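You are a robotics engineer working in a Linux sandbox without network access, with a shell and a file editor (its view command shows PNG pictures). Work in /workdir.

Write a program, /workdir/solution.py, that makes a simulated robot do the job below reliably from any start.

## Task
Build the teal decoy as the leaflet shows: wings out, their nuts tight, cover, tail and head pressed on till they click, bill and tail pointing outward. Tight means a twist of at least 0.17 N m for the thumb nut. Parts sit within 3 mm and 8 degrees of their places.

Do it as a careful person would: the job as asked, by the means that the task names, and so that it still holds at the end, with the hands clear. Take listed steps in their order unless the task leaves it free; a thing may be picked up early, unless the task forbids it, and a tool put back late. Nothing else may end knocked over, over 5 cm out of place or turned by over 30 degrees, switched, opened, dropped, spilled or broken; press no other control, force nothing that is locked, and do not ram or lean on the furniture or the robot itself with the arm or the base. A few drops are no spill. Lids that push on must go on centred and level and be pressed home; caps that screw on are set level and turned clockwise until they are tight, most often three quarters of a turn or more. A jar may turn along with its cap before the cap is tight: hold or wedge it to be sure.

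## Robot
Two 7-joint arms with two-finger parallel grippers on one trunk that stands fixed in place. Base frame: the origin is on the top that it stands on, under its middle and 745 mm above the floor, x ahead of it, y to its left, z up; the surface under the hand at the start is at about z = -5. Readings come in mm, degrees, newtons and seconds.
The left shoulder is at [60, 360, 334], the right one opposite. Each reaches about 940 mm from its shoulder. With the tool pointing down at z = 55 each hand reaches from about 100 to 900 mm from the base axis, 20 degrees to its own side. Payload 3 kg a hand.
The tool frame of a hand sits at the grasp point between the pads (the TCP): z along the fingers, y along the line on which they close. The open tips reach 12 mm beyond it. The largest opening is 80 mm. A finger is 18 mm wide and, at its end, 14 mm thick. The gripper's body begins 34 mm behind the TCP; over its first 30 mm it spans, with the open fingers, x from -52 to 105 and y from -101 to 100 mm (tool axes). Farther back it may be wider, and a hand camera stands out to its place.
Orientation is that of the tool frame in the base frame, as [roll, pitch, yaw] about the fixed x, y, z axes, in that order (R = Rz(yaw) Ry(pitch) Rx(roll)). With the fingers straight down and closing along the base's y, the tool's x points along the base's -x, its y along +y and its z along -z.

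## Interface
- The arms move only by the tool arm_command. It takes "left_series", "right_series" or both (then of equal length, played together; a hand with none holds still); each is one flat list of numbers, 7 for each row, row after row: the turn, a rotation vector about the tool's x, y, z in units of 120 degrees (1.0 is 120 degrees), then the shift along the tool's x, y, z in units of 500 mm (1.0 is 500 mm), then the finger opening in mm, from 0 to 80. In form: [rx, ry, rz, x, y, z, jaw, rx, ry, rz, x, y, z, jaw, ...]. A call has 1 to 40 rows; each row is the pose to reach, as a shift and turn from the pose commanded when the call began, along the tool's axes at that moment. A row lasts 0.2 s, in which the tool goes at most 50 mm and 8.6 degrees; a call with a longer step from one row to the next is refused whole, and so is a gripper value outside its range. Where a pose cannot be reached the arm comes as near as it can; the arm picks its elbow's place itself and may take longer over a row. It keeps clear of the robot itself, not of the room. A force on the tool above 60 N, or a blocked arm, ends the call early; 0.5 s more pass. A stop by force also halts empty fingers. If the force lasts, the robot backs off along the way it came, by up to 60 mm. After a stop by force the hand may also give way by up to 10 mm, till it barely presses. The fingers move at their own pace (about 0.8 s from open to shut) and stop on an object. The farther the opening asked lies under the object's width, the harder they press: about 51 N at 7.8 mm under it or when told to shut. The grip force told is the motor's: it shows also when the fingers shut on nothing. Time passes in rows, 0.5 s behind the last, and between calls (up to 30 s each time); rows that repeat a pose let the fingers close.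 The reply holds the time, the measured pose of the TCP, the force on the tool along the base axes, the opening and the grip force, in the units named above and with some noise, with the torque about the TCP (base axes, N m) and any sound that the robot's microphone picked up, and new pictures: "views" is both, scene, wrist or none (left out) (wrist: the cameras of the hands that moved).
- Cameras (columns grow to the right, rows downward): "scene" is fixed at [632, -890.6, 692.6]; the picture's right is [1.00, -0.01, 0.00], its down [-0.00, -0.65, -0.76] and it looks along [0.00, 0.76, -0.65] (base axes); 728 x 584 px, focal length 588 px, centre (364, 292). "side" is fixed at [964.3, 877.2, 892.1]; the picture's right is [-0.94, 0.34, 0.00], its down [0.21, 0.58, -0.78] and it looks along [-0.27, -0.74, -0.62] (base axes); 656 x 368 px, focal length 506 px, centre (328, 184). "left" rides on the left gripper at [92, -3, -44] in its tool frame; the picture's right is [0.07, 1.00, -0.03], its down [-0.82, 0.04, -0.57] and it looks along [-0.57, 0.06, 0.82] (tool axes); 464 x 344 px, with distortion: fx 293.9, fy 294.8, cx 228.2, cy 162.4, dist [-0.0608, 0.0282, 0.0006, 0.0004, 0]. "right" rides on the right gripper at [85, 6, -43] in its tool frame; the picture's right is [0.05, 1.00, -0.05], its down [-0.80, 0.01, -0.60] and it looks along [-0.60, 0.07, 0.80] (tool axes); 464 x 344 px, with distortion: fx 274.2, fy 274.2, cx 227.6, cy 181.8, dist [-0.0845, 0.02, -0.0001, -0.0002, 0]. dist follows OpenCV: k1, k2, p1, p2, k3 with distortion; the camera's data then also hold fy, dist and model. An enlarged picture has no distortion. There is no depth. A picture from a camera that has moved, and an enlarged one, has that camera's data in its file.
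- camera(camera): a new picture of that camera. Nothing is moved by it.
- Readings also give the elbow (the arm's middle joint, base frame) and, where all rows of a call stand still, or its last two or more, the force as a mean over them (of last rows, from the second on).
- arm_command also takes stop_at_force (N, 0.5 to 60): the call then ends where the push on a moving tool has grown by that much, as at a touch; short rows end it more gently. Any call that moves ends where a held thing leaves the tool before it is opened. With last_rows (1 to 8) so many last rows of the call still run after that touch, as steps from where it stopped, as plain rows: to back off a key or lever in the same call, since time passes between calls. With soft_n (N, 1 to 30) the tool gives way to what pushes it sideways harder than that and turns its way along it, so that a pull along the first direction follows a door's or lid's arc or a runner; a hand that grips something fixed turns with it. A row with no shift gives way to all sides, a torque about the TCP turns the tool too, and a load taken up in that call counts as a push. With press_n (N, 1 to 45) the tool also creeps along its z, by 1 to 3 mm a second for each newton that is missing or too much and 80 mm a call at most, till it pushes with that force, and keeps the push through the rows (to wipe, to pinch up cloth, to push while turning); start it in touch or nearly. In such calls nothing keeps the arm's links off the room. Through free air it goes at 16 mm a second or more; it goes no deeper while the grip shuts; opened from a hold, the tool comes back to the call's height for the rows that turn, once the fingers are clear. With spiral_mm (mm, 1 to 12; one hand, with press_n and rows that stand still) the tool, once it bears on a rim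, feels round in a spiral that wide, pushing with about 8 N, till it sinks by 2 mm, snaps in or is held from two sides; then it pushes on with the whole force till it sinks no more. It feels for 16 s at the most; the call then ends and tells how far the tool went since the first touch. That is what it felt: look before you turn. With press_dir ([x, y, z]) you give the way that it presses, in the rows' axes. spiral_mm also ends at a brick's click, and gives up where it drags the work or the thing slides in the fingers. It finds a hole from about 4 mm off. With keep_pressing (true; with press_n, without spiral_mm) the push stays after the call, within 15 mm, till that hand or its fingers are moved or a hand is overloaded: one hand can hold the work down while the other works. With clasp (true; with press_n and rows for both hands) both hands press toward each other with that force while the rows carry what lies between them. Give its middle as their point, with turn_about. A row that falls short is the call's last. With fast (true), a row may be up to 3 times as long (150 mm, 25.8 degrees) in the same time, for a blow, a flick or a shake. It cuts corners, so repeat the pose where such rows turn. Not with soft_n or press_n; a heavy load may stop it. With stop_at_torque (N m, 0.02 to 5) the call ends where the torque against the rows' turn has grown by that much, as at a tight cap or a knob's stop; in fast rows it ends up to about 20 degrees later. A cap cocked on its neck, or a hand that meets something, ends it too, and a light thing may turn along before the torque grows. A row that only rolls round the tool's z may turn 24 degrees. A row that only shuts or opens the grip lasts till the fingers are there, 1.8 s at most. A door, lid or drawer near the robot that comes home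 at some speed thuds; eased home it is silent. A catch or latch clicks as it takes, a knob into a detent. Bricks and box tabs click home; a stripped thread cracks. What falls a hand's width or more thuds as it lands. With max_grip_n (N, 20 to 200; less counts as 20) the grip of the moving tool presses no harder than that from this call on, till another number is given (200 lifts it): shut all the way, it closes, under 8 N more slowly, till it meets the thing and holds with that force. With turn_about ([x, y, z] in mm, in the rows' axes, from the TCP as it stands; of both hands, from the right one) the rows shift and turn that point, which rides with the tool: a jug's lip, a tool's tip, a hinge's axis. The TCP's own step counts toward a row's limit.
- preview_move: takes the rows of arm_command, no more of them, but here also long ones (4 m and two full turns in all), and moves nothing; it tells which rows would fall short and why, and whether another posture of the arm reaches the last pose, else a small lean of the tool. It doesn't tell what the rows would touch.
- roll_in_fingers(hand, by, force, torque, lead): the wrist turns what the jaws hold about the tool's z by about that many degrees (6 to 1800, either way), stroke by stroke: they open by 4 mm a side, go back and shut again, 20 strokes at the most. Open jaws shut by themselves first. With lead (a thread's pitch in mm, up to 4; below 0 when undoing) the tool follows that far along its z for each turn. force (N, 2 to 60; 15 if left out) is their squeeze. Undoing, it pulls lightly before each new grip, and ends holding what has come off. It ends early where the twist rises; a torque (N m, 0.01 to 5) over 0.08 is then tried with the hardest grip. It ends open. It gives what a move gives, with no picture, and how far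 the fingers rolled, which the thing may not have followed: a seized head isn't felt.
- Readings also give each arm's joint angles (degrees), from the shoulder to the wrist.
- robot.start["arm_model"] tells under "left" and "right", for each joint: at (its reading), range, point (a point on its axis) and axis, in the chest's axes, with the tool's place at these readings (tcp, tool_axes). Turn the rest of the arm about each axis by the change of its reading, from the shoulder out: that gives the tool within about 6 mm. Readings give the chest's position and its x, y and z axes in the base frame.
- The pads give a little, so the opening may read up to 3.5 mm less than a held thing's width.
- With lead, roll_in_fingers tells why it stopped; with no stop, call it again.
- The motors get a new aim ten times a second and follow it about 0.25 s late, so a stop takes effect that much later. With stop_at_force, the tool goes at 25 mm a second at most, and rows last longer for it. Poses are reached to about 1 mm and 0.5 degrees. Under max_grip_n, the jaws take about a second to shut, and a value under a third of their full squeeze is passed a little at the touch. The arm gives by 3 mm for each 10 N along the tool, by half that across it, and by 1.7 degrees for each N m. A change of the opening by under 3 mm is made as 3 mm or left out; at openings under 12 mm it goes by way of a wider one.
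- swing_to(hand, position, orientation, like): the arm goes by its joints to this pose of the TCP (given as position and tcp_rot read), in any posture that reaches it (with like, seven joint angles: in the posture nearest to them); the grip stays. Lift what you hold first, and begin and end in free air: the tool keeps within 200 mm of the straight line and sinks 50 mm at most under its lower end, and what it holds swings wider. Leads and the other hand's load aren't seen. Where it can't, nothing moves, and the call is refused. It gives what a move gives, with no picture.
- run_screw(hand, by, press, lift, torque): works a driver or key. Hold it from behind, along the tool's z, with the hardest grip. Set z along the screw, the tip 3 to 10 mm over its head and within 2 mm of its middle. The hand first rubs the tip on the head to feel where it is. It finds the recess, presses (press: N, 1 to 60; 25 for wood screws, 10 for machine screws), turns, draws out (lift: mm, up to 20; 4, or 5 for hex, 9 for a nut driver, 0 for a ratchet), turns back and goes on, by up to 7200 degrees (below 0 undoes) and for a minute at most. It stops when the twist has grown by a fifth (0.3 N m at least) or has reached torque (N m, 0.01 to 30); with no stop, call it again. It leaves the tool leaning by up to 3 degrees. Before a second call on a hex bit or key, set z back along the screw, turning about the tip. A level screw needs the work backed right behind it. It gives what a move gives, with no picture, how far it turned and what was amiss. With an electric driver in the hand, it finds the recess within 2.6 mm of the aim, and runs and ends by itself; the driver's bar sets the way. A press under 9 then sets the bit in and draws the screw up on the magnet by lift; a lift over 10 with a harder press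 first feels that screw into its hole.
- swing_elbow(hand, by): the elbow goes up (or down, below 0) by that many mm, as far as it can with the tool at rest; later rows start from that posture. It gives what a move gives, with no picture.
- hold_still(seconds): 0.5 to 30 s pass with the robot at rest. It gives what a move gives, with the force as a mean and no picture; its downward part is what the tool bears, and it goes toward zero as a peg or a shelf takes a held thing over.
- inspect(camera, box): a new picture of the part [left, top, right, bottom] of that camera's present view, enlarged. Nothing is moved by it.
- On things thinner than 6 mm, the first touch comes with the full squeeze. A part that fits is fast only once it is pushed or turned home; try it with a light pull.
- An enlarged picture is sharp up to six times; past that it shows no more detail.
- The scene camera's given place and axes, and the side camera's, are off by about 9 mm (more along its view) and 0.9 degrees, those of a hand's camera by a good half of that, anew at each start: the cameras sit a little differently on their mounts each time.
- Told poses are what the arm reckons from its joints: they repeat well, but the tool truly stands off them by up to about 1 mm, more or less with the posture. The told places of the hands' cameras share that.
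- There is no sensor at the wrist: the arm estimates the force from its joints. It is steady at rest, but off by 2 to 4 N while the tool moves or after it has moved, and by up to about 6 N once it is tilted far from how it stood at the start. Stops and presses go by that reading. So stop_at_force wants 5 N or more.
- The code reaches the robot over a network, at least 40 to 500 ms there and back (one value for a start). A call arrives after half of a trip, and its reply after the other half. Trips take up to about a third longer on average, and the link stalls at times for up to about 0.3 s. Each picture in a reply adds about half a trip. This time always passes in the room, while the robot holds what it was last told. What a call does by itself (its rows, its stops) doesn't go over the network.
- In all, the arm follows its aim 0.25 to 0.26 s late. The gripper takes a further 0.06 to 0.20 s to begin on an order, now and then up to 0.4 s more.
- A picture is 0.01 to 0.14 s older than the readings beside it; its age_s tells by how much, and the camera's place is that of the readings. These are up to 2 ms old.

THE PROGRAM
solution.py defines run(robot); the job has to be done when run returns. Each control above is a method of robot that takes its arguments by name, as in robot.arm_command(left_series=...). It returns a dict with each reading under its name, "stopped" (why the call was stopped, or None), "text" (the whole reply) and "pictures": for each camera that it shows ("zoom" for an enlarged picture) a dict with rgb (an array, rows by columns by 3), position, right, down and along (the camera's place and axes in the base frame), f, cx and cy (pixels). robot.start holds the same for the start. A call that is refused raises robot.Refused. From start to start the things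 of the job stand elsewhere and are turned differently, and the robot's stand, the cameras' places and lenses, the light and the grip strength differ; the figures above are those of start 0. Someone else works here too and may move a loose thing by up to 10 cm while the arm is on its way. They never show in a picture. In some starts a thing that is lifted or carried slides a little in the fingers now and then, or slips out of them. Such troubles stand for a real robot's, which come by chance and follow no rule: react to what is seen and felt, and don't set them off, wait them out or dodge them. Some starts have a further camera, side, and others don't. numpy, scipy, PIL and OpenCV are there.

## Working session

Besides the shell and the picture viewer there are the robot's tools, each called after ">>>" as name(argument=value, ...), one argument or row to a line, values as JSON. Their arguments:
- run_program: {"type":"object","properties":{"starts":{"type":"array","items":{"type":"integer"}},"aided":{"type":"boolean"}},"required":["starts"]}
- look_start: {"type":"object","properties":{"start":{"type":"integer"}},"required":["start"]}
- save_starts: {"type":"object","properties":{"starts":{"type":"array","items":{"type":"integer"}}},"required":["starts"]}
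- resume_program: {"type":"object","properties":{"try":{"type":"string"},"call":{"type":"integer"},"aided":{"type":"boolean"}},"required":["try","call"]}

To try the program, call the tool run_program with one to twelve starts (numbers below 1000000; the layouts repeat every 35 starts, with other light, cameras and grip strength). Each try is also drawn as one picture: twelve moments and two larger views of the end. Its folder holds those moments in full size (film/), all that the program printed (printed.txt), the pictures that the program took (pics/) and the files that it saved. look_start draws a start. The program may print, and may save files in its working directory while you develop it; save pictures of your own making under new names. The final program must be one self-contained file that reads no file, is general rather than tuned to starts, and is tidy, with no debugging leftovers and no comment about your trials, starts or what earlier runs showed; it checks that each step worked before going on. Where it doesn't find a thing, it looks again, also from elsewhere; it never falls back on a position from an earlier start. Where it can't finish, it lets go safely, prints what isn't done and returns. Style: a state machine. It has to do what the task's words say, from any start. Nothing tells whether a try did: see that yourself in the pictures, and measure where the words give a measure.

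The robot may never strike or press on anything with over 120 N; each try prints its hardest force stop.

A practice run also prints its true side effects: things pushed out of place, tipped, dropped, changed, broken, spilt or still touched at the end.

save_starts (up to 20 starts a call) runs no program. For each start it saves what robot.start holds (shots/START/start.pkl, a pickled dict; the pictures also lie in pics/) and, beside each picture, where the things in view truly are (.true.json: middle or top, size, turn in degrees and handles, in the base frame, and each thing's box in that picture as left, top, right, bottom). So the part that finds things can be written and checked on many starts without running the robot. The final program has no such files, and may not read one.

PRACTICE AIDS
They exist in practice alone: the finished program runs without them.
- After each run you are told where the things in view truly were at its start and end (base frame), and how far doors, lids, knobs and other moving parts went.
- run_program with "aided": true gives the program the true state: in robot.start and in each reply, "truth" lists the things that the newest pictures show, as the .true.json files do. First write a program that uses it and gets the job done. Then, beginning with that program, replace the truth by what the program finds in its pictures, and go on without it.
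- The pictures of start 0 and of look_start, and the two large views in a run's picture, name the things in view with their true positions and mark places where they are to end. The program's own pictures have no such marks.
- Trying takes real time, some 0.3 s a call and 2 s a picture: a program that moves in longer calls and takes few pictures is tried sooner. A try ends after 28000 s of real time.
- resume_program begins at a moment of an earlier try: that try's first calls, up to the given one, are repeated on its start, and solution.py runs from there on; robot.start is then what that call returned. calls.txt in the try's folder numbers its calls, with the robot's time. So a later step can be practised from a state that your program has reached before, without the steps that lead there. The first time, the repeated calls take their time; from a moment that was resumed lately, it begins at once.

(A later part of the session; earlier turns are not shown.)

```bash
cd /workdir && wc -l src/* && cat src/a_geom.py src/b_parts.py
```

```text
   255 src/a_geom.py
   173 src/b_parts.py
   204 src/c_vision.py
   230 src/d_arms.py
   286 src/e_bench.py
   153 src/f_find.py
   190 src/g_rig.py
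   399 src/h_job.py
  1890 total
"""Builds the teal decoy: electronics, cover, wings, thumb nuts, tail and head, in the leaflet's order.

Every part is found by fitting its shape to the edges in the hand cameras' pictures.  A state machine
takes each part through locate, pick, (turn over), align, seat and check.  Lengths are in mm, angles in
degrees unless said otherwise, and poses are 4 x 4 matrices in the base frame.
"""
import collections
import enum
import functools
import itertools

import cv2
import numpy as np
from scipy.optimize import least_squares
from scipy.spatial import cKDTree
from scipy.spatial.distance import cdist
from scipy.spatial.transform import Rotation

HANDS = ('left', 'right')
SIDE = {'left': 1, 'right': -1}
X, Y, Z = np.eye(3)


# ---------------------------------------------------------------- poses

def unit(v):
    v = np.asarray(v, float)
    return v / np.maximum(np.linalg.norm(v, axis=-1, keepdims=True), 1e-12)


def frame(position=(0, 0, 0), axes=None):
    T = np.eye(4)
    T[:3, 3] = position
    if axes is not None:
        T[:3, :3] = axes
    return T


def shift(x=0.0, y=0.0, z=0.0):
    return frame((x, y, z))


def spin(radians):
    return cv2.Rodrigues(np.asarray(radians, float))[0]


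def turn(axis, degrees):
    return frame(axes=spin(np.radians(degrees) * np.asarray(axis)))


def invert(T):
    return frame(-T[:3, :3].T @ T[:3, 3], T[:3, :3].T)


def carry(T, points):
    return np.asarray(points, float) @ T[:3, :3].T + T[:3, 3]


def rotvec(R):
    return Rotation.from_matrix(R[:3, :3]).as_rotvec()


def nudge(T, twist):
    """Shifts a pose and turns it (radians) about its own origin, both along the base axes."""
    return frame(T[:3, 3] + twist[:3], spin(twist[3:]) @ T[:3, :3])


def twist_between(A, B):
    return np.r_[B[:3, 3] - A[:3, 3], rotvec(B[:3, :3] @ A[:3, :3].T)]


def gap(A, B):
    """Distance and angle between two poses."""
    twist = twist_between(A, B)
    return np.linalg.norm(twist[:3]), np.degrees(np.linalg.norm(twist[3:]))


def heading(v):
    return np.degrees(np.arctan2(v[1], v[0]))


def lean(v):
    """Angle of a unit vector from straight up."""
    return np.degrees(np.arccos(np.clip(v[2], -1, 1)))


def wrap(degrees, period=360):
    return (degrees + period / 2) % period - period / 2


def spread(xy, z, tilt, yaw):
    """Standard deviations of a twist."""
    return np.r_[xy, xy, z, np.radians([tilt, tilt, yaw])]


# ---------------------------------------------------------------- shapes

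SOFT = 0.1   # weight of a rounded edge, whose place in a picture depends on the light
# For each tint, the mix of red, green and blue that it has more of than what lies around it.
CONTRAST = {'black': (-1, 0, 0.65), 'ink': (-1, -1, -1), 'red': (0.7, -1, 0), 'blue': (-1, 0, 0.7),
            'green': (-1, 0.7, 0), 'label': (0, 1, 0)}


class Solid:
    """A convex solid lofted through rings that run counter-clockwise, seen from the last one."""

    def __init__(self, rings, tint=None, soft_rings=(), soft_ribs=(), weight=1.0, seamless=()):
        self.rings, self.tint, self.weight = np.asarray(rings, float), tint, weight
        self.soft, self.seamless = (list(soft_rings), list(soft_ribs)), list(seamless)
        V = self.rings
        W = np.roll(V, -1, 1)
        side = unit(np.cross(W[1:] - V[:-1], V[1:] - W[:-1]))
        cap = np.broadcast_to(unit(np.cross(V, W).sum((0, 1))), V[:1].shape)
        faces = np.concatenate([-cap, side, cap])
        hoops = np.stack([V, W, faces[:-1], faces[1:]], 2)
        hoops[self.seamless, :, 1] = V[self.seamless]
        ribs = np.stack([V[:-1], V[1:], np.roll(side, 1, 1), side], 2)
        creases = [((e[:, :, 2] * e[:, :, 3]).sum(-1) < 0.8).astype(float) for e in (hoops, ribs)]
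        creases[0][self.soft[0]] = SOFT
        creases[1][:, self.soft[1]] = SOFT
        self.edges = np.concatenate([hoops.reshape(-1, 4, 3), ribs.reshape(-1, 4, 3)])
        self.creases = np.concatenate([c.ravel() for c in creases])
        self.outward = np.zeros((len(self.edges), 3))
        self.normals = np.vstack([side.reshape(-1, 3), -cap[0, :1], cap[0, :1]])
        corners = V.reshape(-1, 3)
        self.offsets = (corners @ self.normals.T).max(0)
        self.middle = (corners.min(0) + corners.max(0)) / 2
        self.radius = np.linalg.norm(corners - self.middle, axis=1).max()

    def moved(self, T):
        return Solid(carry(T, self.rings), self.tint, *self.soft, self.weight, self.seamless)

    def hides(self, points, eye, margin=-0.12):
        """Which of the points lie in or behind the solid, grown by the margin."""
        rays = unit(eye - points)
        hidden = np.zeros(len(points), bool)
        near = np.linalg.norm(np.cross(self.middle - points, rays), axis=1) < self.radius + 2 * abs(margin)
        room = self.offsets + margin - points[near] @ self.normals.T
        rate = rays[near] @ self.normals.T + 1e-12
        steps = room / rate
        hidden[near] = np.where(rate < 0, steps, 0).max(1) < np.where(rate > 0, steps, 1e9).min(1)
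        return hidden

    def skin(self, spacing):
        """Points spread over the surface."""
        V = np.concatenate([self.rings, self.rings[:, :1]], 1)
        bottom, top = (np.broadcast_to(self.rings[k].mean(0), V[:1].shape) for k in (0, -1))
        V = np.concatenate([bottom, V, top])
        for _ in range(2):
            counts = np.ceil(np.linalg.norm(np.diff(V, axis=0), axis=2).max(1) / (0.6 * spacing))
            V = np.concatenate([np.linspace(a, b, int(n) + 1) for a, b, n in zip(V, V[1:], counts)])
            V = V.transpose(1, 0, 2)
        points = V.reshape(-1, 3)
        points = points[np.argsort(-np.linalg.norm(points - self.middle, axis=1))]
        return points[np.unique(np.floor(points / spacing), axis=0, return_index=True)[1]]


class Mark:
    """A printed line or the lip of a hole, seen from the side that its normal points to."""

    def __init__(self, points, normal, closed=True, weight=1.0, tint=None):
        self.points, self.normal = np.asarray(points, float), unit(normal)
        self.closed, self.weight, self.tint = closed, weight, tint
        a, b = self.points, np.roll(self.points, -1, 0)
        n = np.broadcast_to(self.normal, a.shape)
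        self.edges = np.stack([a, b, n, n], 1)[:None if closed else -1]
        self.creases = np.ones(len(self.edges))
        outward = np.cross(b - a, n)
        self.outward = (outward * np.sign((outward * (a - a.mean(0))).sum()))[:len(self.edges)] * closed

    def moved(self, T):
        return Mark(carry(T, self.points), self.normal @ T[:3, :3].T, self.closed, self.weight, self.tint)


class Shape:
    """A thing made of solids and marks."""

    def __init__(self, pieces):
        self.pieces = pieces
        self.solids = [p for p in pieces if isinstance(p, Solid)]
        self.edges = np.concatenate([p.edges for p in pieces])
        self.creases = np.concatenate([p.creases for p in pieces])
        self.weights = np.concatenate([np.full(len(p.edges), p.weight) for p in pieces])
        self.outward = np.concatenate([p.outward for p in pieces])
        self.contrast = np.concatenate([np.tile(CONTRAST.get(p.tint, (0, 0, 0)), (len(p.edges), 1)) for p in pieces])
        self.corners = np.concatenate([s.rings.reshape(-1, 3) for s in self.solids])
        self.low, self.high = self.corners.min(0), self.corners.max(0)
        self.middle = (self.low + self.high) / 2
        self.radius = np.linalg.norm(self.corners - self.middle, axis=1).max()
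        self.skins = {}

    def moved(self, T):
        return Shape([p.moved(T) for p in self.pieces])

    def scaled(self, factor):
        return self.moved(np.diag([factor, factor, factor, 1]))

    def skin(self, spacing=4.0):
        if spacing not in self.skins:
            self.skins[spacing] = np.concatenate([s.skin(spacing) for s in self.solids])
        return self.skins[spacing]

    def hides(self, points, eye, margin=-0.12):
        return np.any([s.hides(points, eye, margin) for s in self.solids], axis=0)

    def outline(self, eye, count):
        """Samples of the edges seen from the eye: edge numbers, fractions along them, weights, ways out."""
        a, b, n0, n1 = self.edges.transpose(1, 0, 2)
        sight = unit(eye - (a + b) / 2)
        f0, f1 = (n0 * sight).sum(1), (n1 * sight).sum(1)
        weights = self.weights * np.where(f0 * f1 < 0, 1, self.creases * (np.minimum(f0, f1) > 0.12))
        lengths = np.linalg.norm(np.cross(b - a, sight), axis=1) * weights ** 0.25
        ends = np.cumsum(lengths)
        along = (np.arange(count) + 0.5) / count * ends[-1]
        index = np.searchsorted(ends, along)
        fraction = 1 - (ends[index] - along) / lengths[index]
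        seen = ~self.hides(self.on_edges(index, fraction), eye)
        outward = self.outward + (f0 * f1 < 0)[:, None] * (n0 * abs(f1)[:, None] + n1 * abs(f0)[:, None])
        return index[seen], fraction[seen], weights[index[seen]], outward[index[seen]]

    def on_edges(self, index, fraction):
        a, b = self.edges[index, 0], self.edges[index, 1]
        return a + fraction[:, None] * (b - a)


def circle(radius, z=0.0, sides=32):
    a = np.arange(sides) * 2 * np.pi / sides
    return np.c_[radius * np.cos(a), radius * np.sin(a), np.full(sides, z)]


def rectangle(x0, x1, y0, y1, z=0.0):
    return np.array([[x0, y0, z], [x1, y0, z], [x1, y1, z], [x0, y1, z]], float)


def block(x0, x1, y0, y1, z0, z1, tint=None, weight=1.0):
    return Solid([rectangle(x0, x1, y0, y1, z) for z in (z0, z1)], tint, weight=weight)


def lathe(profile, tint=None, weight=1.0, seamless=()):
    return Solid([circle(r, z) for r, z in profile], tint, weight=weight, seamless=seamless)


def ellipsoid(radii, tint=None, weight=1.0):
    rings = np.array([circle(np.cos(a), np.sin(a), 28) for a in np.radians(np.linspace(-84, 84, 15))])
    return Solid(rings * radii, tint, weight=weight)


def rounded_box(dx, dy, z0, z1, r, tint=None, flat_foot=False, weight=1.0):
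    a = np.radians(np.arange(4)[:, None] * 90 + np.linspace(0, 90, 5)).ravel()
    hubs = np.repeat([[1, 1], [-1, 1], [-1, -1], [1, -1]], 5, 0) * [dx / 2 - r, dy / 2 - r]
    arc = np.radians([0, 22.5, 45, 67.5, 88])
    foot = [(r, z0)] if flat_foot else [(r * np.cos(e), z0 + r - r * np.sin(e)) for e in arc[::-1]]
    profile = foot + [(r * np.cos(e), z1 - r + r * np.sin(e)) for e in arc]
    rings = [np.c_[hubs + w * np.c_[np.cos(a), np.sin(a)], np.full(20, z)] for w, z in profile]
    return Solid(rings, tint, [-3] if flat_foot else [2, -3], [2, 7, 12, 17], weight)


# ---------------------------------------------------------------- the kit, at its nominal size

DECK = 64.0                  # height of the body's deck; the body's frame lies on it, with x toward the tail
POST_X, POST_Y, PEG_X = -8.62, 43.3, 85.65
POCKETS = {'battery': (-43.08, -12.61, 14.28), 'motor': (-6.1, 21.53, 16.66), 'receiver': (29.45, 43.57, 12.83)}
PITCH = 1.0                  # of the studs' thread
TIGHT = 0.17                 # N m
BOARD = 12.0                 # thickness of the boards that parts may lie on


def body_shape():
    a = np.arange(48) * 2 * np.pi / 48
    oval = np.c_[np.cos(a), np.sin(a)]
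    oval = np.sign(oval) * abs(oval) ** 0.8 * [135, 65.5]
    girths = (0.869, -DECK), (0.963, -52), (1, -33.6), (0.978, -15), (0.886, 0)
    pieces = [Solid([np.c_[oval * k - [0.94, 0], np.full(48, z)] for k, z in girths], soft_rings=[-1], weight=0.1)]
    pieces += [Mark(rectangle(x0, x1, -y, y), Z, tint='black') for x0, x1, y in POCKETS.values()]
    post = [rounded_box(27.08, 23.31, 0, 7.67, 2.57, 'black', flat_foot=True),
            rounded_box(10.07, 10.07, 7.67, 19.28, 0.8, flat_foot=True, weight=0.3),
            lathe([(2.76, 19.28), (2.76, 31.2), (1.76, 32.4)], weight=0.3)]
    for side, peg in ((-1, 8.57), (1, 5.66)):
        pieces += [rounded_box(97.18, 2.82, 0, 4.43, 0.8, 'black', flat_foot=True).moved(shift(y=side * 20.24)),
                   rounded_box(2.82, 43.3, 0, 4.43, 0.8, 'black', flat_foot=True).moved(shift(side * 47.18)),
                   lathe([(peg, 0), (peg, 9.8), (peg - 1.37, 11.37)], 'black').moved(shift(side * PEG_X))]
        pieces += [piece.moved(shift(POST_X, side * POST_Y)) for piece in post]
    return Shape(pieces)


def leaflet_shape(margin=0):
    return Shape([block(-305, -8, -210 - margin, 210 + margin, 0, 1, 'label').moved(turn(Y, 60))])


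def box_shape(dx, dy, height, tint):
    x, y = dx / 2, dy / 2
    label = Mark(rectangle(1.9 - x, x - 1.9, height - 22.7, height - 12.05, y + 0.22)[:, [0, 2, 1]], Y, tint='label')
    line = Mark(rectangle(1 - y, y - 1, height - 8.85, height - 7.65, x + 0.1)[:, [2, 0, 1]], X, tint='ink')
    return Shape([rounded_box(dx, dy, 0, height, 1.5, tint)]
                 + [mark.moved(turn(Z, a)) for mark in (label, line) for a in (0, 180)])


def cover_shape():
    shell = rounded_box(103.8, 49.95, 0, 23.15, 8.62, flat_foot=True)
    return Shape([Solid(shell.rings), Mark(rectangle(-48.9, 48.9, -22, 22), -Z, weight=0.3)])


def wing_shape(side):
    blade = np.array([[-15.93, 12.42], [-25.51, 44.89], [-25.33, 77.01], [-8.22, 129.64], [12.93, 156.08],
                      [31.91, 121.6], [40.4, 82.36], [38.6, 33.72], [17.64, 11.77]])[::-side] * [1, side]
    near, far = side * 26.03, side * 80.97
    return Shape([rounded_box(26.77, 24.52, 0, 13.61, 1.41),
                  Solid([np.c_[blade, np.full(9, z)] for z in (6.75, 8.25)]),
                  Mark(rectangle(-5.33, 5.33, -5.33, 5.33, 13.61), Z, tint='ink'),
                  Mark(rectangle(-5.33, 5.33, -5.33, 5.33), -Z, tint='ink', weight=0.3),
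                  Mark(rectangle(11.04, 34.85, near, far, 8.25), Z, tint='green'),
                  Mark(rectangle(11.04, 4.7, near, far, 8.25), Z, closed=False)])


def nut_shape():
    return Shape([lathe([(12.08, 4.8), (12.08, 14.45)]), lathe([(8.21, 0), (8.21, 4.8)]),
                  Mark(circle(3.17, 14.45), Z, tint='ink'), Mark(circle(4.19), -Z)])


def tail_shape():
    half = np.array([[7.78, 11.01], [40.22, 21.06], [54.84, 11.5]])
    fan = np.vstack([half * [1, -1], [62.23, 0], half[::-1]])
    return Shape([lathe([(15.33, 0), (15.33, 15.57), (13.78, 17.32)]),
                  Solid([np.c_[fan, z + 0.311 * fan[:, 0]] for z in (8.42, 9.92)])])


def head_shape():
    pieces = [lathe([(20.12, 0), (17.64, 6)], seamless=[1]), lathe([(17.64, 6), (16.26, 14.14)], seamless=[0, 1]),
              lathe([(16.26, 14.14), (16.39, 34)]), Mark(circle(10.32), -Z, tint='ink'),
              ellipsoid([26.73, 18.18, 20.14]).moved(shift(-2.87, 0, 42.28)),
              ellipsoid([4.23, 8.03, 22.49], 'ink').moved(shift(-38.65, 0, 33.63) @ turn(Y, 76.11))]
    for side in (1, -1):
        patch = shift(5.82, side * 14.3, 45.67) @ turn(Z, -side * 8.84) @ turn(Y, 93.99)
        pieces += [ellipsoid([2.73] * 3, 'ink').moved(shift(-11.4, side * 15.59, 47.18)),
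                   ellipsoid([6.34, 3.76, 12.56], 'green').moved(patch)]
    return Shape(pieces)


class Grasp:
    """A pose of the tool in a part's frame; firm says that the part can be put in place from it."""

    def __init__(self, pose, width, cost, firm):
        self.pose, self.width, self.cost, self.firm = pose, width, cost, firm


def pinch(point, closing, width, firm=False, cost=0.0):
    """Where the pads may bite on a part and along which line; the fingers may come from any side of it."""
    closing = spin(np.radians(closing) * Z) @ X if np.isscalar(closing) else closing
    approach = -Z if abs(closing[2]) < 0.5 else Y
    return frame(point, np.c_[np.cross(closing, approach), closing, approach]), width, firm, cost


class Part:
    """One part of the kit: what it is like, where it belongs and where it is now.

    place is its origin on the body and turns are the yaws that fit there; depth is how far it sinks from
    the first touch; fastening is 'rest', 'click' or 'screw'; ups are its axes that may point up as it
    lies, and odd_ups those that may after a fall; twins are the turns about its middle that leave it
    looking much the same.
    """

    def __init__(self, name, shape, scale, place, turns, depth, fastening, pinches, colour, ups, odd_ups, twins=()):
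        self.name, self.shape, self.depth, self.fastening = name, shape.scaled(scale), depth * scale, fastening
        self.goals = [frame(np.multiply(place, scale)) @ turn(Z, a) for a in turns]
        self.colour, self.ups, self.any_ups = colour, unit(ups), unit(ups + odd_ups)
        self.twins = [frame(self.shape.middle) @ T @ frame(-self.shape.middle) for T in (np.eye(4), *twins)]
        self.grasps = [grasp for T, width, firm, cost in pinches
                       for grasp in self.grasps_about(frame(T[:3, 3] * scale, T[:3, :3]), width * scale, firm, cost)]
        self.pose, self.mounted = None, False
        self.fast = fastening == 'rest'   # whether it needs no more pressing or turning

    def squared(self, pose):
        """The same pose; a nut on its rim is turned about its axis so that one of its pinches is level."""
        on_rim = self.fastening == 'screw' and abs(pose[2, 2]) < 0.98
        return pose @ turn(Z, heading(pose[2]) + 90) if on_rim else pose

    def releases(self, grasp):
        """How the hand may stand to the part once it has put it down: a nut that is let go askew falls flat."""
        slips = (-30, 30) if self.fastening == 'screw' else ()
        return [grasp] + [Grasp(grasp.pose @ shift(z=7) @ turn(Y, a) @ shift(z=-7), grasp.width, 3, False) for a in slips]

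    def grasps_about(self, bite, width, firm, cost):
        for angle in range(-180, 180, 15):
            T = bite @ turn(Y, angle) @ shift(z=-7)
            x, y, z = carry(invert(T), self.shape.skin(1.5)).T
            between = y[(abs(x) < 9.5) & (z > -6) & (z < 12.5)]
            if len(between) == 0 or abs(np.ptp(between) - width) > 5:
                continue
            T = T @ shift(y=(between.min() + between.max()) / 2)
            for pose in (T, T @ turn(Z, 180)):
                if box_distance(hand_boxes(width + 7, swept=True), carry(invert(pose), self.shape.skin())) > 0.5:
                    yield Grasp(pose, np.ptp(between), cost, firm and abs(angle) <= 30)


def kit(scale):
    """The parts in the order of the leaflet's steps."""
    parts = []
    for name, dx, dy, height, colour in (('battery', 29.78, 27.82, 55.96, 'red'), ('motor', 26.9, 32.65, 44.2, 'grey'),
                                         ('receiver', 13.45, 24.98, 34.59, 'blue')):
        depth = height - 17.1
        pinches = [pinch((0, 0, z), axis, width, z > height - 5, cost) for z in (height - 4.5, height / 2, 9)
                   for axis, width, cost in ((Y, dy, 0), (X, dx, 0.3))]
        pinches += [pinch((0, 0, height - 2.5), Y, dy, True, 0.5), pinch((0, 0, height / 2), Z, height, cost=1)]
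        parts.append(Part(name, box_shape(dx, dy, height, colour), scale, (np.mean(POCKETS[name][:2]), 0, -depth),
                          (0, 180), depth, 'rest', pinches, colour, [Z, X, Y], [X + Z / 3, Y + Z / 3, X + Y],
                          [turn(X, 180), turn(Z, 90), turn(Z, 90) @ turn(X, 180)]))
    pinches = [pinch((x, 0, 10), Y, 50, abs(x) < 25, abs(x) / 30) for x in (-30, -18, 0, 18, 30)]
    pinches += [pinch((x, y, 11.6), Z, 23.2, cost=2) for x in (-30, 30) for y in (-12, 12)]
    parts.append(Part('cover', cover_shape(), scale, (0, 0, 0), (0, 180), 4.4, 'click', pinches, 'brown', [Z],
                      [-Z, Y, Z + Y / 4], [turn(X, 180)]))
    for side, name in ((1, 'right wing'), (-1, 'left wing')):
        pinches = [pinch((0, 0, z), X, 26.8, z > 5, cost) for z, cost in ((4, 0), (8, 0), (11, 0.7), (13, 2))]
        pinches += [pinch((x, 0, 14.1), Y, 24.5, cost=2 + abs(x) / 5) for x in (-5, 0, 5)]
        pinches += [pinch((x, side * y, 7.5), Z, 1.5) for x, y in ((-10, 65), (25, 85))]
        parts.append(Part(name, wing_shape(side), scale, (POST_X, side * POST_Y, 7.67), (0,), 11.6, 'rest', pinches,
                          'brown', [Z, Z + 0.3 * Y, Z - 0.3 * Y], [-Z, Z + 0.3 * X, Z - 0.3 * X]))
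    pinches = [pinch((0, 0, z), a, 24.2, z > 10) for a in range(0, 180, 30) for z in (11.5, 7)]
    for side, name in ((1, 'right nut'), (-1, 'left nut')):
        parts.append(Part(name, nut_shape(), scale, (POST_X, side * POST_Y, 21.28), range(0, 360, 30), 11.1, 'screw',
                          pinches, 'brass', [Z, X], [X + 0.8 * Z], [turn(X, 180)]))
    pinches = [pinch((0, 0, 9), 90 + a, 30.7, True, abs(a) / 60) for a in (-40, -20, 0, 20, 40)]
    pinches += [pinch((45, 0, 23.2), unit([-0.311, 0, 1]), 1.5, cost=1)]
    parts.append(Part('tail', tail_shape(), scale, (PEG_X, 0, 0), (0,), 11.4, 'click', pinches, 'black', [Z],
                      [X / 6 - Z, Y - X / 7, -Y - X / 7, Z - 0.6 * X]))
    pinches = [pinch((-2.9, 0, 39), Y, 36.5, True)] + [pinch((0, 0, 15), a, 35) for a in range(0, 180, 15)]
    parts.append(Part('head', head_shape(), scale, (-PEG_X, 0, 0), (0,), 11.4, 'click', pinches, 'rust',
                      [Z] + [(0, y, z) for y in (1, -1) for z in (0.25, -0.07, -0.5)], [-X]))
    return parts
```

```bash
cd /workdir && cat src/d_arms.py
```

```text
# ---------------------------------------------------------------- the arms

class Trouble(Exception):
    """A step did not come out as it should."""


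PALM = np.array([[(-24, -105, -110), (24, 105, -31)], [(-35, -105, -110), (35, 105, -82)],
                 [(-56, -25, -83), (-20, 25, -35)], [(20, -14, -98), (90, 14, -52)],
                 [(62, -30, -80), (122, 30, -26)], [(-50, -50, -260), (50, 50, -100)],
                 [(20, 20, -145), (85, 85, -95)]], float)
TIP = 12.0
FINGER = np.array([[(-9, 0, -6), (9, 14, TIP)], [(-10.5, 2, -14), (10.5, 20, -6)], [(-10.5, 9, -34), (10.5, 26, -14)]])
BALL = ellipsoid([1, 1, 1]).skin(0.3)
REST = np.array([0, 0, 0, 110, 0, 70, -45.0])
ROW_MM, ROW_DEGREES = 44, 7.4
STROKE = 56   # degrees through which a nut is twisted with the full grip
GIVE = np.array([0.18, 0.18, 0.35])   # mm for each newton on the tool


def hand_boxes(opening, shut=None, swept=False):
    """Boxes in the tool frame that hold the hand as it closes from opening to shut; swept, also its way in."""
    finger = FINGER + np.outer([opening if shut is None else shut, opening], Y) / 2
    boxes = np.concatenate([PALM, finger, np.sort(finger * [1, -1, 1], axis=1)])
    boxes[:, 0, 2] -= 70 * swept
    return boxes


def box_distance(boxes, points, cap=40.0):
    """Least distance between any of the boxes and any of the points, or the cap if that is less."""
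    points = points[((points > boxes[:, 0].min(0) - cap) & (points < boxes[:, 1].max(0) + cap)).all(1)]
    beyond = np.maximum(np.maximum(boxes[:, 0] - points[:, None], points[:, None] - boxes[:, 1]), 0)
    return np.sqrt(np.einsum('ijk,ijk->ij', beyond, beyond).min(initial=cap ** 2))


@functools.lru_cache(maxsize=None)
def hand_shape(opening):
    return Shape([block(*box.T.ravel()) for box in hand_boxes(opening)])


def line(start, end, step=ROW_MM, eased=True):
    """Poses along the straight way to the end, at most a step apart."""
    distance, angle = gap(start, end)
    count = int(max(distance / step, angle / ROW_DEGREES) * (np.pi / 2 if eased else 1)) + 1
    shares = np.arange(1, count + 1) / count
    twist = twist_between(start, end)
    return [nudge(start, s * twist) for s in (np.sin(shares * np.pi / 2) ** 2 if eased else shares)]


class Arm:
    """One arm with its hand and camera.  Both arms share the latest readings."""

    def __init__(self, robot, name, readings):
        self.robot, self.name, self.readings = robot, name, readings
        model = readings['arm_model'][name]
        chest = frame(readings['chest position'], np.transpose(readings['chest axes']))
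        self.axes, self.points = unit(np.array(model['axis']) @ chest[:3, :3].T), carry(chest, model['point'])
        self.at, self.limits = np.array(model['at']), np.transpose(model['range'])
        self.tool = chest @ frame(model['tcp'], Rotation.from_matrix(np.transpose(model['tool_axes'])).as_matrix())
        self.lens = robot.camera(camera=name)['pictures'][name]
        self.camera = invert(self.pose) @ camera_pose(self.lens)
        self.mount = np.eye(4)
        self.jaw = min(self.width, 80.0)
        self.part, self.grasp = None, None
        self.heard = ''

    @property
    def pose(self):
        angles = self.readings[self.name + '_tcp_rot']
        return frame(self.readings[self.name + '_position'], Rotation.from_euler('xyz', angles, degrees=True).as_matrix())

    @property
    def joints(self):
        return np.array(self.readings[self.name + '_joint angles'])

    @property
    def width(self):
        return self.readings[self.name + '_width']

    @property
    def force(self):
        return np.array(self.readings[self.name + '_ft_force'])

    @property
    def torque(self):
        return np.array(self.readings[self.name + '_wrist_torque'])

    def forward(self, joints):
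        """For rows of joint angles: the tool's poses, and the joints' axes and points."""
        T = np.tile(np.eye(4), (len(joints), 1, 1))
        axes, points = [], []
        for axis, point, angles in zip(self.axes, self.points, np.radians(joints - self.at).T):
            axes.append(T[:, :3, :3] @ axis)
            points.append(T[:, :3, :3] @ point + T[:, :3, 3])
            T[:, :3, :3] = T[:, :3, :3] @ Rotation.from_rotvec(np.outer(angles, axis)).as_matrix()
            T[:, :3, 3] = points[-1] - T[:, :3, :3] @ point
        return T @ self.tool, np.stack(axes, 1), np.stack(points, 1)

    def solve(self, poses):
        """Joint angles, elbow up, for each pose, and their strain, which is infinite out of reach."""
        poses = np.asarray(poses)
        joints = np.tile(REST, (len(poses), 1))
        low, high = self.limits
        for k in range(24):
            T, axes, points = self.forward(joints)
            miss = np.c_[(poses[:, :3, 3] - T[:, :3, 3]) / 400, poses[:, :3, 2] - T[:, :3, 2]]
            J = np.concatenate([np.cross(axes, T[:, None, :3, 3] - points) / 400, np.cross(axes, T[:, None, :3, 2])], 2)
            pull = 0.05 * 0.7 ** k * np.array([0.15, 0.01, 1, 0.01, 0.15, 0.05, 1])
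            slope = (J @ miss[:, :, None])[:, :, 0] - pull * np.radians(joints - REST)
            step = np.degrees(np.linalg.solve(J @ J.transpose(0, 2, 1) + np.diag(2 * pull), slope[:, :, None]))[:, :, 0]
            joints = np.clip(joints + step / np.maximum(abs(step).max(1, keepdims=True) / 20, 1), low, high)
        roll = np.degrees(np.arctan2(*[(poses[:, :3, 0] * T[:, :3, k]).sum(1) for k in (1, 0)]))
        middle = (low + high) / 2
        joints[:, 6] = middle[6] + wrap(joints[:, 6] + roll * np.sign(self.axes[6] @ self.tool[:3, 2]) - middle[6])
        spare = np.c_[np.minimum(joints - low, high - joints), 3 * (joints[:, 3] - 32)]
        spare[:, 3] *= 2
        reached = (np.linalg.norm(miss, axis=1) < 0.004) & (spare.min(1) > 14)
        strain = ((20 / np.maximum(spare, 1)) ** 2).sum(1) + (joints[:, 2] / 60) ** 2 + (joints[:, 4] / 120) ** 2
        return joints, np.where(reached, strain, np.inf)

    def links(self, joints):
        """Middles and radii of balls that hold the arm from the shoulder to the wrist."""
        _, (axes,), (points,) = self.forward(joints[None])
        shoulder, elbow, wrist = points[[0, 3, 5]]
        middles = np.vstack([np.linspace(shoulder, elbow, 4)[1:], np.linspace(elbow, wrist, 5)[1:4],
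                             wrist + np.outer([-45, 45], axes[5])])
        return middles, np.array([90, 100, 100, 90, 85, 95, 70, 70])

    def skin(self, pose=None, joints=None):
        """Points on the hand and the arm, as they stand or in another posture."""
        middles, radii = self.links(self.joints if joints is None else joints)
        hand = carry(self.pose if pose is None else pose, hand_shape(round(self.width)).skin(10))
        return np.vstack([hand, (middles[:, None] + radii[:, None, None] * BALL).reshape(-1, 3)])

    def call(self, control, **arguments):
        reply = getattr(self.robot, control)(**arguments)
        self.readings.update(reply)
        self.heard += reply.get('heard') or ''
        self.confirm_hold()
        return reply

    def confirm_hold(self):
        stop = self.readings.get('stopped') or ''
        told = 'left the tool' in stop and f'{self.name} hand' in stop
        if self.part and (told or self.width < self.grasp.width / 2 - 1):
            part, self.part = self.part, None
            part.pose, part.mounted = None, False
            raise Trouble(f'the {part.name} slipped out of the {self.name} hand')

    def rows(self, poses):
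        steps = [invert(self.pose) @ T for T in poses]
        numbers = [np.r_[np.degrees(rotvec(T)) / 120, T[:3, 3] / 500, self.jaw] for T in steps]
        return {self.name + '_series': np.ravel(numbers).tolist()}

    def follow(self, poses, **options):
        """Plays the poses as rows, in as many calls as they need; gives the last reply."""
        while True:
            count = next((k for k, T in enumerate(poses[:40]) if gap(self.pose, T)[1] > 160), 40)
            reply = self.call('arm_command', **self.rows(poses[:count]), **options)
            poses = poses[count:]
            if reply['stopped'] or not poses:
                return reply
            poses = line(self.pose, poses[0], eased=False) + poses[1:]

    def glide(self, target):
        """A straight move through free air."""
        self.sweep(line(self.pose, target))

    def sweep(self, poses):
        reply = self.follow(poses)
        if reply['stopped']:
            raise Trouble(f'the {self.name} arm was stopped: {reply["stopped"]}')

    def feel(self, target, force=8.0, step=2.0):
        """A slow straight move that ends at a touch; gives how far it stayed short of the target."""
        way = unit(target[:3, 3] - self.pose[:3, 3])
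        self.follow(line(self.pose, target, step, eased=False), stop_at_force=force)
        return (target[:3, 3] - self.pose[:3, 3]) @ way

    def push(self, newtons, tare, over=None, twist=0.0):
        """One step toward a push straight down, free of side load.

        With over, the tool is kept over that pose instead of giving way; it may twist clockwise meanwhile.
        """
        step = (self.force - tare - newtons * Z) * GIVE
        if over is not None:
            step[:2] += 0.8 * (over - self.pose)[:2, 3]
        target = frame(np.clip(step, -3.5, 3.5)) @ self.pose @ turn(Z, twist)
        self.follow([nudge(self.pose, share * twist_between(self.pose, target)) for share in (0.5, 1)])

    def wrench(self, enough, newtons, tare):
        """Twists clockwise in small steps until the torque is enough or grows no more; gives the torque."""
        start, idle, twists = self.pose, [], []
        for _ in range(4):
            self.push(newtons, tare, start)
            idle.append(self.torque[2])
        for _ in range(0, STROKE, 4):
            self.push(newtons, tare, start, twist=4)
            twists.append(self.torque[2] - np.mean(idle))
            if len(twists) > 2 and np.mean(twists[-3:]) > enough:
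                print('   twists', np.array(idle), np.array(twists), self.pose[:3, 3] - start[:3, 3])  # DEV
                return np.mean(twists[-3:])
        print('   twists', np.array(idle), np.array(twists), self.pose[:3, 3] - start[:3, 3])  # DEV
        return np.mean(twists[-6:])

    def grip(self, opening):
        self.jaw = float(np.clip(opening, 0, 80))
        self.follow([self.pose] * 3)

    def vantage(self, point, distance, bearing, slant):
        """The tool's pose for a look at the point along a bearing, slanted from straight down."""
        camera = frame(point) @ turn(Z, bearing) @ turn(Y, -slant) @ frame(axes=np.c_[Y, X, -Z]) @ shift(z=-distance)
        return camera @ invert(self.camera)

    def box_round(self, points):
        """The part of this camera's view that holds the points."""
        local = carry(invert(self.pose @ self.camera @ self.mount), points)
        rays = np.clip(local[:, :2] / np.maximum(local[:, 2:], 5), -1, 1)
        rays *= 1 + self.lens['dist'][0] * (rays ** 2).sum(1, keepdims=True)
        pixels = rays * self.lens['f'] + [self.lens['cx'], self.lens['cy']]
        return np.array([pixels.min(0), pixels.max(0)]) / self.lens['rgb'].shape[1::-1]

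    def picture(self, box=((0, 0), (1, 1))):
        """An enlarged picture; the box's corners are given as shares of the view."""
        low, high = np.clip(box, 0, 1)
        half = np.maximum(high - low, 0.15) / 2
        middle = np.clip((low + high) / 2, half, 1 - half)
        corners = np.array([middle - half, middle + half]) * (np.array(self.lens['rgb'].shape[1::-1]) - 1)
        return self.robot.inspect(camera=self.name, box=[int(v) for v in corners.ravel()])['pictures']['zoom']
```

```bash
cd /workdir && cat src/g_rig.py
```

```text
# ---------------------------------------------------------------- moving about and looking

class Rig:
    """The two arms at the bench: the moves and looks that the job's states are made of."""

    def __init__(self, robot):
        readings = dict(robot.start)
        self.arms = [Arm(robot, name, readings) for name in HANDS]
        self.bench = Bench(self.arms)

    def park(self, arm):
        """Takes an arm out of the way and back to its usual posture."""
        home = shift(470, SIDE[arm.name] * 540, 300) @ turn(Y, 180)
        if max(gap(arm.pose, home)) > 5:
            path = self.bench.route(arm, home)
            if path is None:
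                raise Trouble(f'the {arm.name} arm finds no way out')
            arm.sweep(path)
        usual = arm.solve([home])[0][0]
        if abs(usual - arm.joints).max() > 12:
            arm.call('swing_to', hand=arm.name, position=home[:3, 3].tolist(), orientation=[180, 0, 180],
                     like=usual.tolist())

    def travel(self, arm, *targets):
        """Takes a hand to the first of the targets that there is a way to."""
        if abs(wrap(arm.solve([arm.pose])[0][0] - arm.joints)).max() > 35:
            self.park(arm)
        for hindrance in (None, self.bench.other(arm), arm):
            if hindrance:
                self.park(hindrance)
            for target in targets[:4]:
                path = self.bench.route(arm, target)
                if path:
                    arm.sweep(path)
                    if max(gap(arm.pose, target)) > 8:
                        raise Trouble(f'the {arm.name} arm fell short')
                    return
        raise Trouble(f'the {arm.name} arm finds no way')

    def view(self, arm, box=((0, 0), (1, 1))):
        other = self.bench.other(arm)
        fingers = Shape(hand_shape(round(arm.width)).pieces[len(PALM):])
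        return View(arm.picture(box), arm.mount, [(fingers, arm.pose), (hand_shape(round(other.width)), other.pose)])

    def look(self, arm, points, margin=12):
        """A view of the points and what lies within the margin of them."""
        grown = np.reshape(points, (-1, 1, 3)) + margin * np.vstack([np.eye(3), -np.eye(3)])
        return self.view(arm, arm.box_round(grown.reshape(-1, 3)))

    def face(self, arm, shape, T, distance, slant, unlike=()):
        """Brings a hand's camera to where it sees a thing well."""
        poses = self.bench.vantages(arm, shape, T, distance, slant, unlike)
        if not poses:
            raise Trouble(f'the {arm.name} camera has no place to look from')
        self.travel(arm, *poses)

    def make_room(self, arm, point, radius=450):
        """Parks the other arm if it is near a point where this one is to work."""
        other = self.bench.other(arm)
        if np.linalg.norm(other.pose[:2, 3] - point[:2]) < radius:
            self.park(other)

    def free_arm(self, point):
        """The empty hand on the point's side of the table, with room made for it."""
        arm = min(self.arms, key=lambda a: (a.part is not None, -SIDE[a.name] * point[1]))
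        self.make_room(arm, point)
        return arm

    def scan(self, arm, aside=0):
        """Views from above of an arm's half of the table; aside shifts and turns the camera's stations."""
        self.park(self.bench.other(arm))
        side, views = SIDE[arm.name], []
        arm.jaw = 80
        for x, y, bearing, slant in ((570, 150, 30, 12), (610, 300, 0, 22), (570, 350, -35, 12)):
            point = x, side * (y + aside * (y - 250) / 30), 0
            self.travel(arm, *[arm.vantage(point, 430, side * bearing + a, slant) for a in (aside, 0)])
            views += [self.view(arm, np.add([(0, 0), (0.5, 0.5)], corner))
                      for corner in itertools.product((0, 0.5), repeat=2)]
        return views

    def circle(self, arm, shape, T, points, stations):
        """Views of the points around a thing, one by one from several sides; stations are distances and slants."""
        cameras = []
        for distance, slant in stations:
            self.face(arm, shape, T, distance, slant, cameras)
            cameras.append(arm.pose @ arm.camera)
            yield self.look(arm, points, 18)

    def surroundings(self, part, pose):
        """Points that span a part and the deck around its place."""
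        deck = carry(self.bench.body @ shift(*0.6 * part.goals[0][:2, 3]), circle(60))
        return np.vstack([carry(pose, part.shape.corners), deck])

    def sight_body(self, views, part, pose):
        """Brings the body's pose up to date, trusting the last view most, and makes the views agree on it."""
        bench, sightings = self.bench, []
        for view in views:
            shape, wings = bench.assembly(part)
            T, merit, _ = fit(shape, bench.body, [view], spread(2, 0.6, 0.08, 1.5), 6, [(part.shape, pose), *wings],
                              count=700)
            print('   body merit %.2f' % merit, twist_between(bench.body, T) * [1, 1, 1, 57, 57, 57])  # DEV
            if merit > 0.38:
                bench.move_body(T)
                sightings.append((view, T))
        if not sightings:
            raise Trouble('the body is not where it was')
        for view, T in sightings:
            view.told = bench.body @ invert(T) @ view.told

    def gauge(self, part, on_body):
        """Measures with both cameras how a part sits in the hand; on_body, also where the body is under it."""
        bench = self.bench
        arm = bench.holder(part)
        arm.confirm_hold()
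        guess = arm.pose @ invert(arm.grasp.pose)
        points = self.surroundings(part, guess) if on_body else carry(guess, part.shape.corners)
        views = [self.look(a, points, 16) for a in (bench.other(arm), arm)]
        if on_body:
            self.sight_body(views, part, guess)
        fits = [fit(part.shape, guess, views, sigma, reach, bench.things(), 0.3 if on_body else 1.5)
                for sigma, reach in ((spread(1, 1, 0.7, 0.7), 3), (spread(4, 4, 6, 3), 10))]
        T, merit, _ = fits[int(fits[1][1] > fits[0][1] + 0.05)]
        print('   held merit %.2f %.2f' % (fits[0][1], fits[1][1]), twist_between(invert(arm.pose) @ guess, invert(arm.pose) @ T) * [1, 1, 1, 57, 57, 57])  # DEV
        if merit < 0.4:
            raise Trouble(f'the {part.name} is not made out in the hand')
        arm.grasp = Grasp(invert(T) @ arm.pose, arm.grasp.width, 0, arm.grasp.firm)
        return T

    def sight_mounted(self, arm, part, slant):
        """Brings the poses of the body and of a part on it up to date; tells whether the part is made out."""
        bench, stations = self.bench, ((240, slant), (240, slant + 15))
        self.make_room(arm, part.pose[:3, 3])
        arm.jaw = 80
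        views = list(self.circle(arm, part.shape, part.pose, self.surroundings(part, part.pose), stations))
        self.sight_body(views, part, part.pose)
        T, merit, _ = fit(part.shape, part.pose, views, spread(1, 3, 2.5, 2.5), 6, bench.things(part.shape), 0.3)
        print('   check %.2f' % merit, min((twist_between(np.eye(4), invert(bench.body @ g) @ T) * [1, 1, 1, 57, 57, 57] for g in part.goals), key=np.linalg.norm))  # DEV
        if merit > 0.4:
            part.pose = T
        return merit > 0.4

    def take(self, arm, part, grasp, pose):
        """Moves the open hand in to a grasp on the part and closes it; backs out again if that fails."""
        target = pose @ grasp.pose
        before = target @ shift(z=(arm.pose[:3, 3] - target[:3, 3]) @ target[:3, 2])
        opening = arm.jaw
        arm.glide(before)
        if arm.feel(target, step=4) < 4:
            arm.grip(0)
            print('   took', arm.width, '%.1f' % grasp.width, arm.force, np.array(gap(arm.pose, target)))  # DEV
            if -6 < arm.width - grasp.width < 3:
                arm.part, arm.grasp = part, Grasp(invert(pose) @ arm.pose, grasp.width, 0, grasp.firm)
                return
            arm.grip(opening)
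        arm.glide(before)
        raise Trouble(f'the fingers did not get hold of the {part.name}')

    def lift(self, arm, target):
        """Lifts a held part; if the body comes up with it, sets both down again and lets go."""
        part, start, tare = arm.part, arm.pose, arm.force
        arm.glide(target)
        print('   lifted', arm.force - tare)  # DEV
        if arm.force[2] - tare[2] < -6.5:
            arm.feel(start, 15)
            self.let_go(arm)
            part.pose, part.mounted = start @ invert(arm.grasp.pose), True
            raise Trouble(f'the {part.name} is stuck')

    def let_go(self, arm, back=STANDOFF):
        arm.part = None
        arm.grip(max(arm.width, arm.grasp.width) + 6)
        arm.glide(arm.pose @ shift(z=-back))

    def lower(self, arm, target, enough):
        """Feels a held part down until it is near enough to the target; gives how far above that it stays."""
        tare = arm.force
        for attempt in range(3):
            if attempt == 1:
                for _ in range(4):
                    arm.push(12, tare)
            if attempt == 2:
                arm.follow([arm.pose] * 3, press_n=10, spiral_mm=3, press_dir=(-arm.pose[2, :3]).tolist())
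            arm.feel(frame([*arm.pose[:2, 3], target[2, 3] - 6], target[:3, :3]) if attempt else shift(z=-6) @ target)
            short = arm.pose[2, 3] - target[2, 3]
            print('   short %.1f' % short, arm.force, twist_between(target, arm.pose)[:3])  # DEV
            if short < enough:
                break
        return short
```

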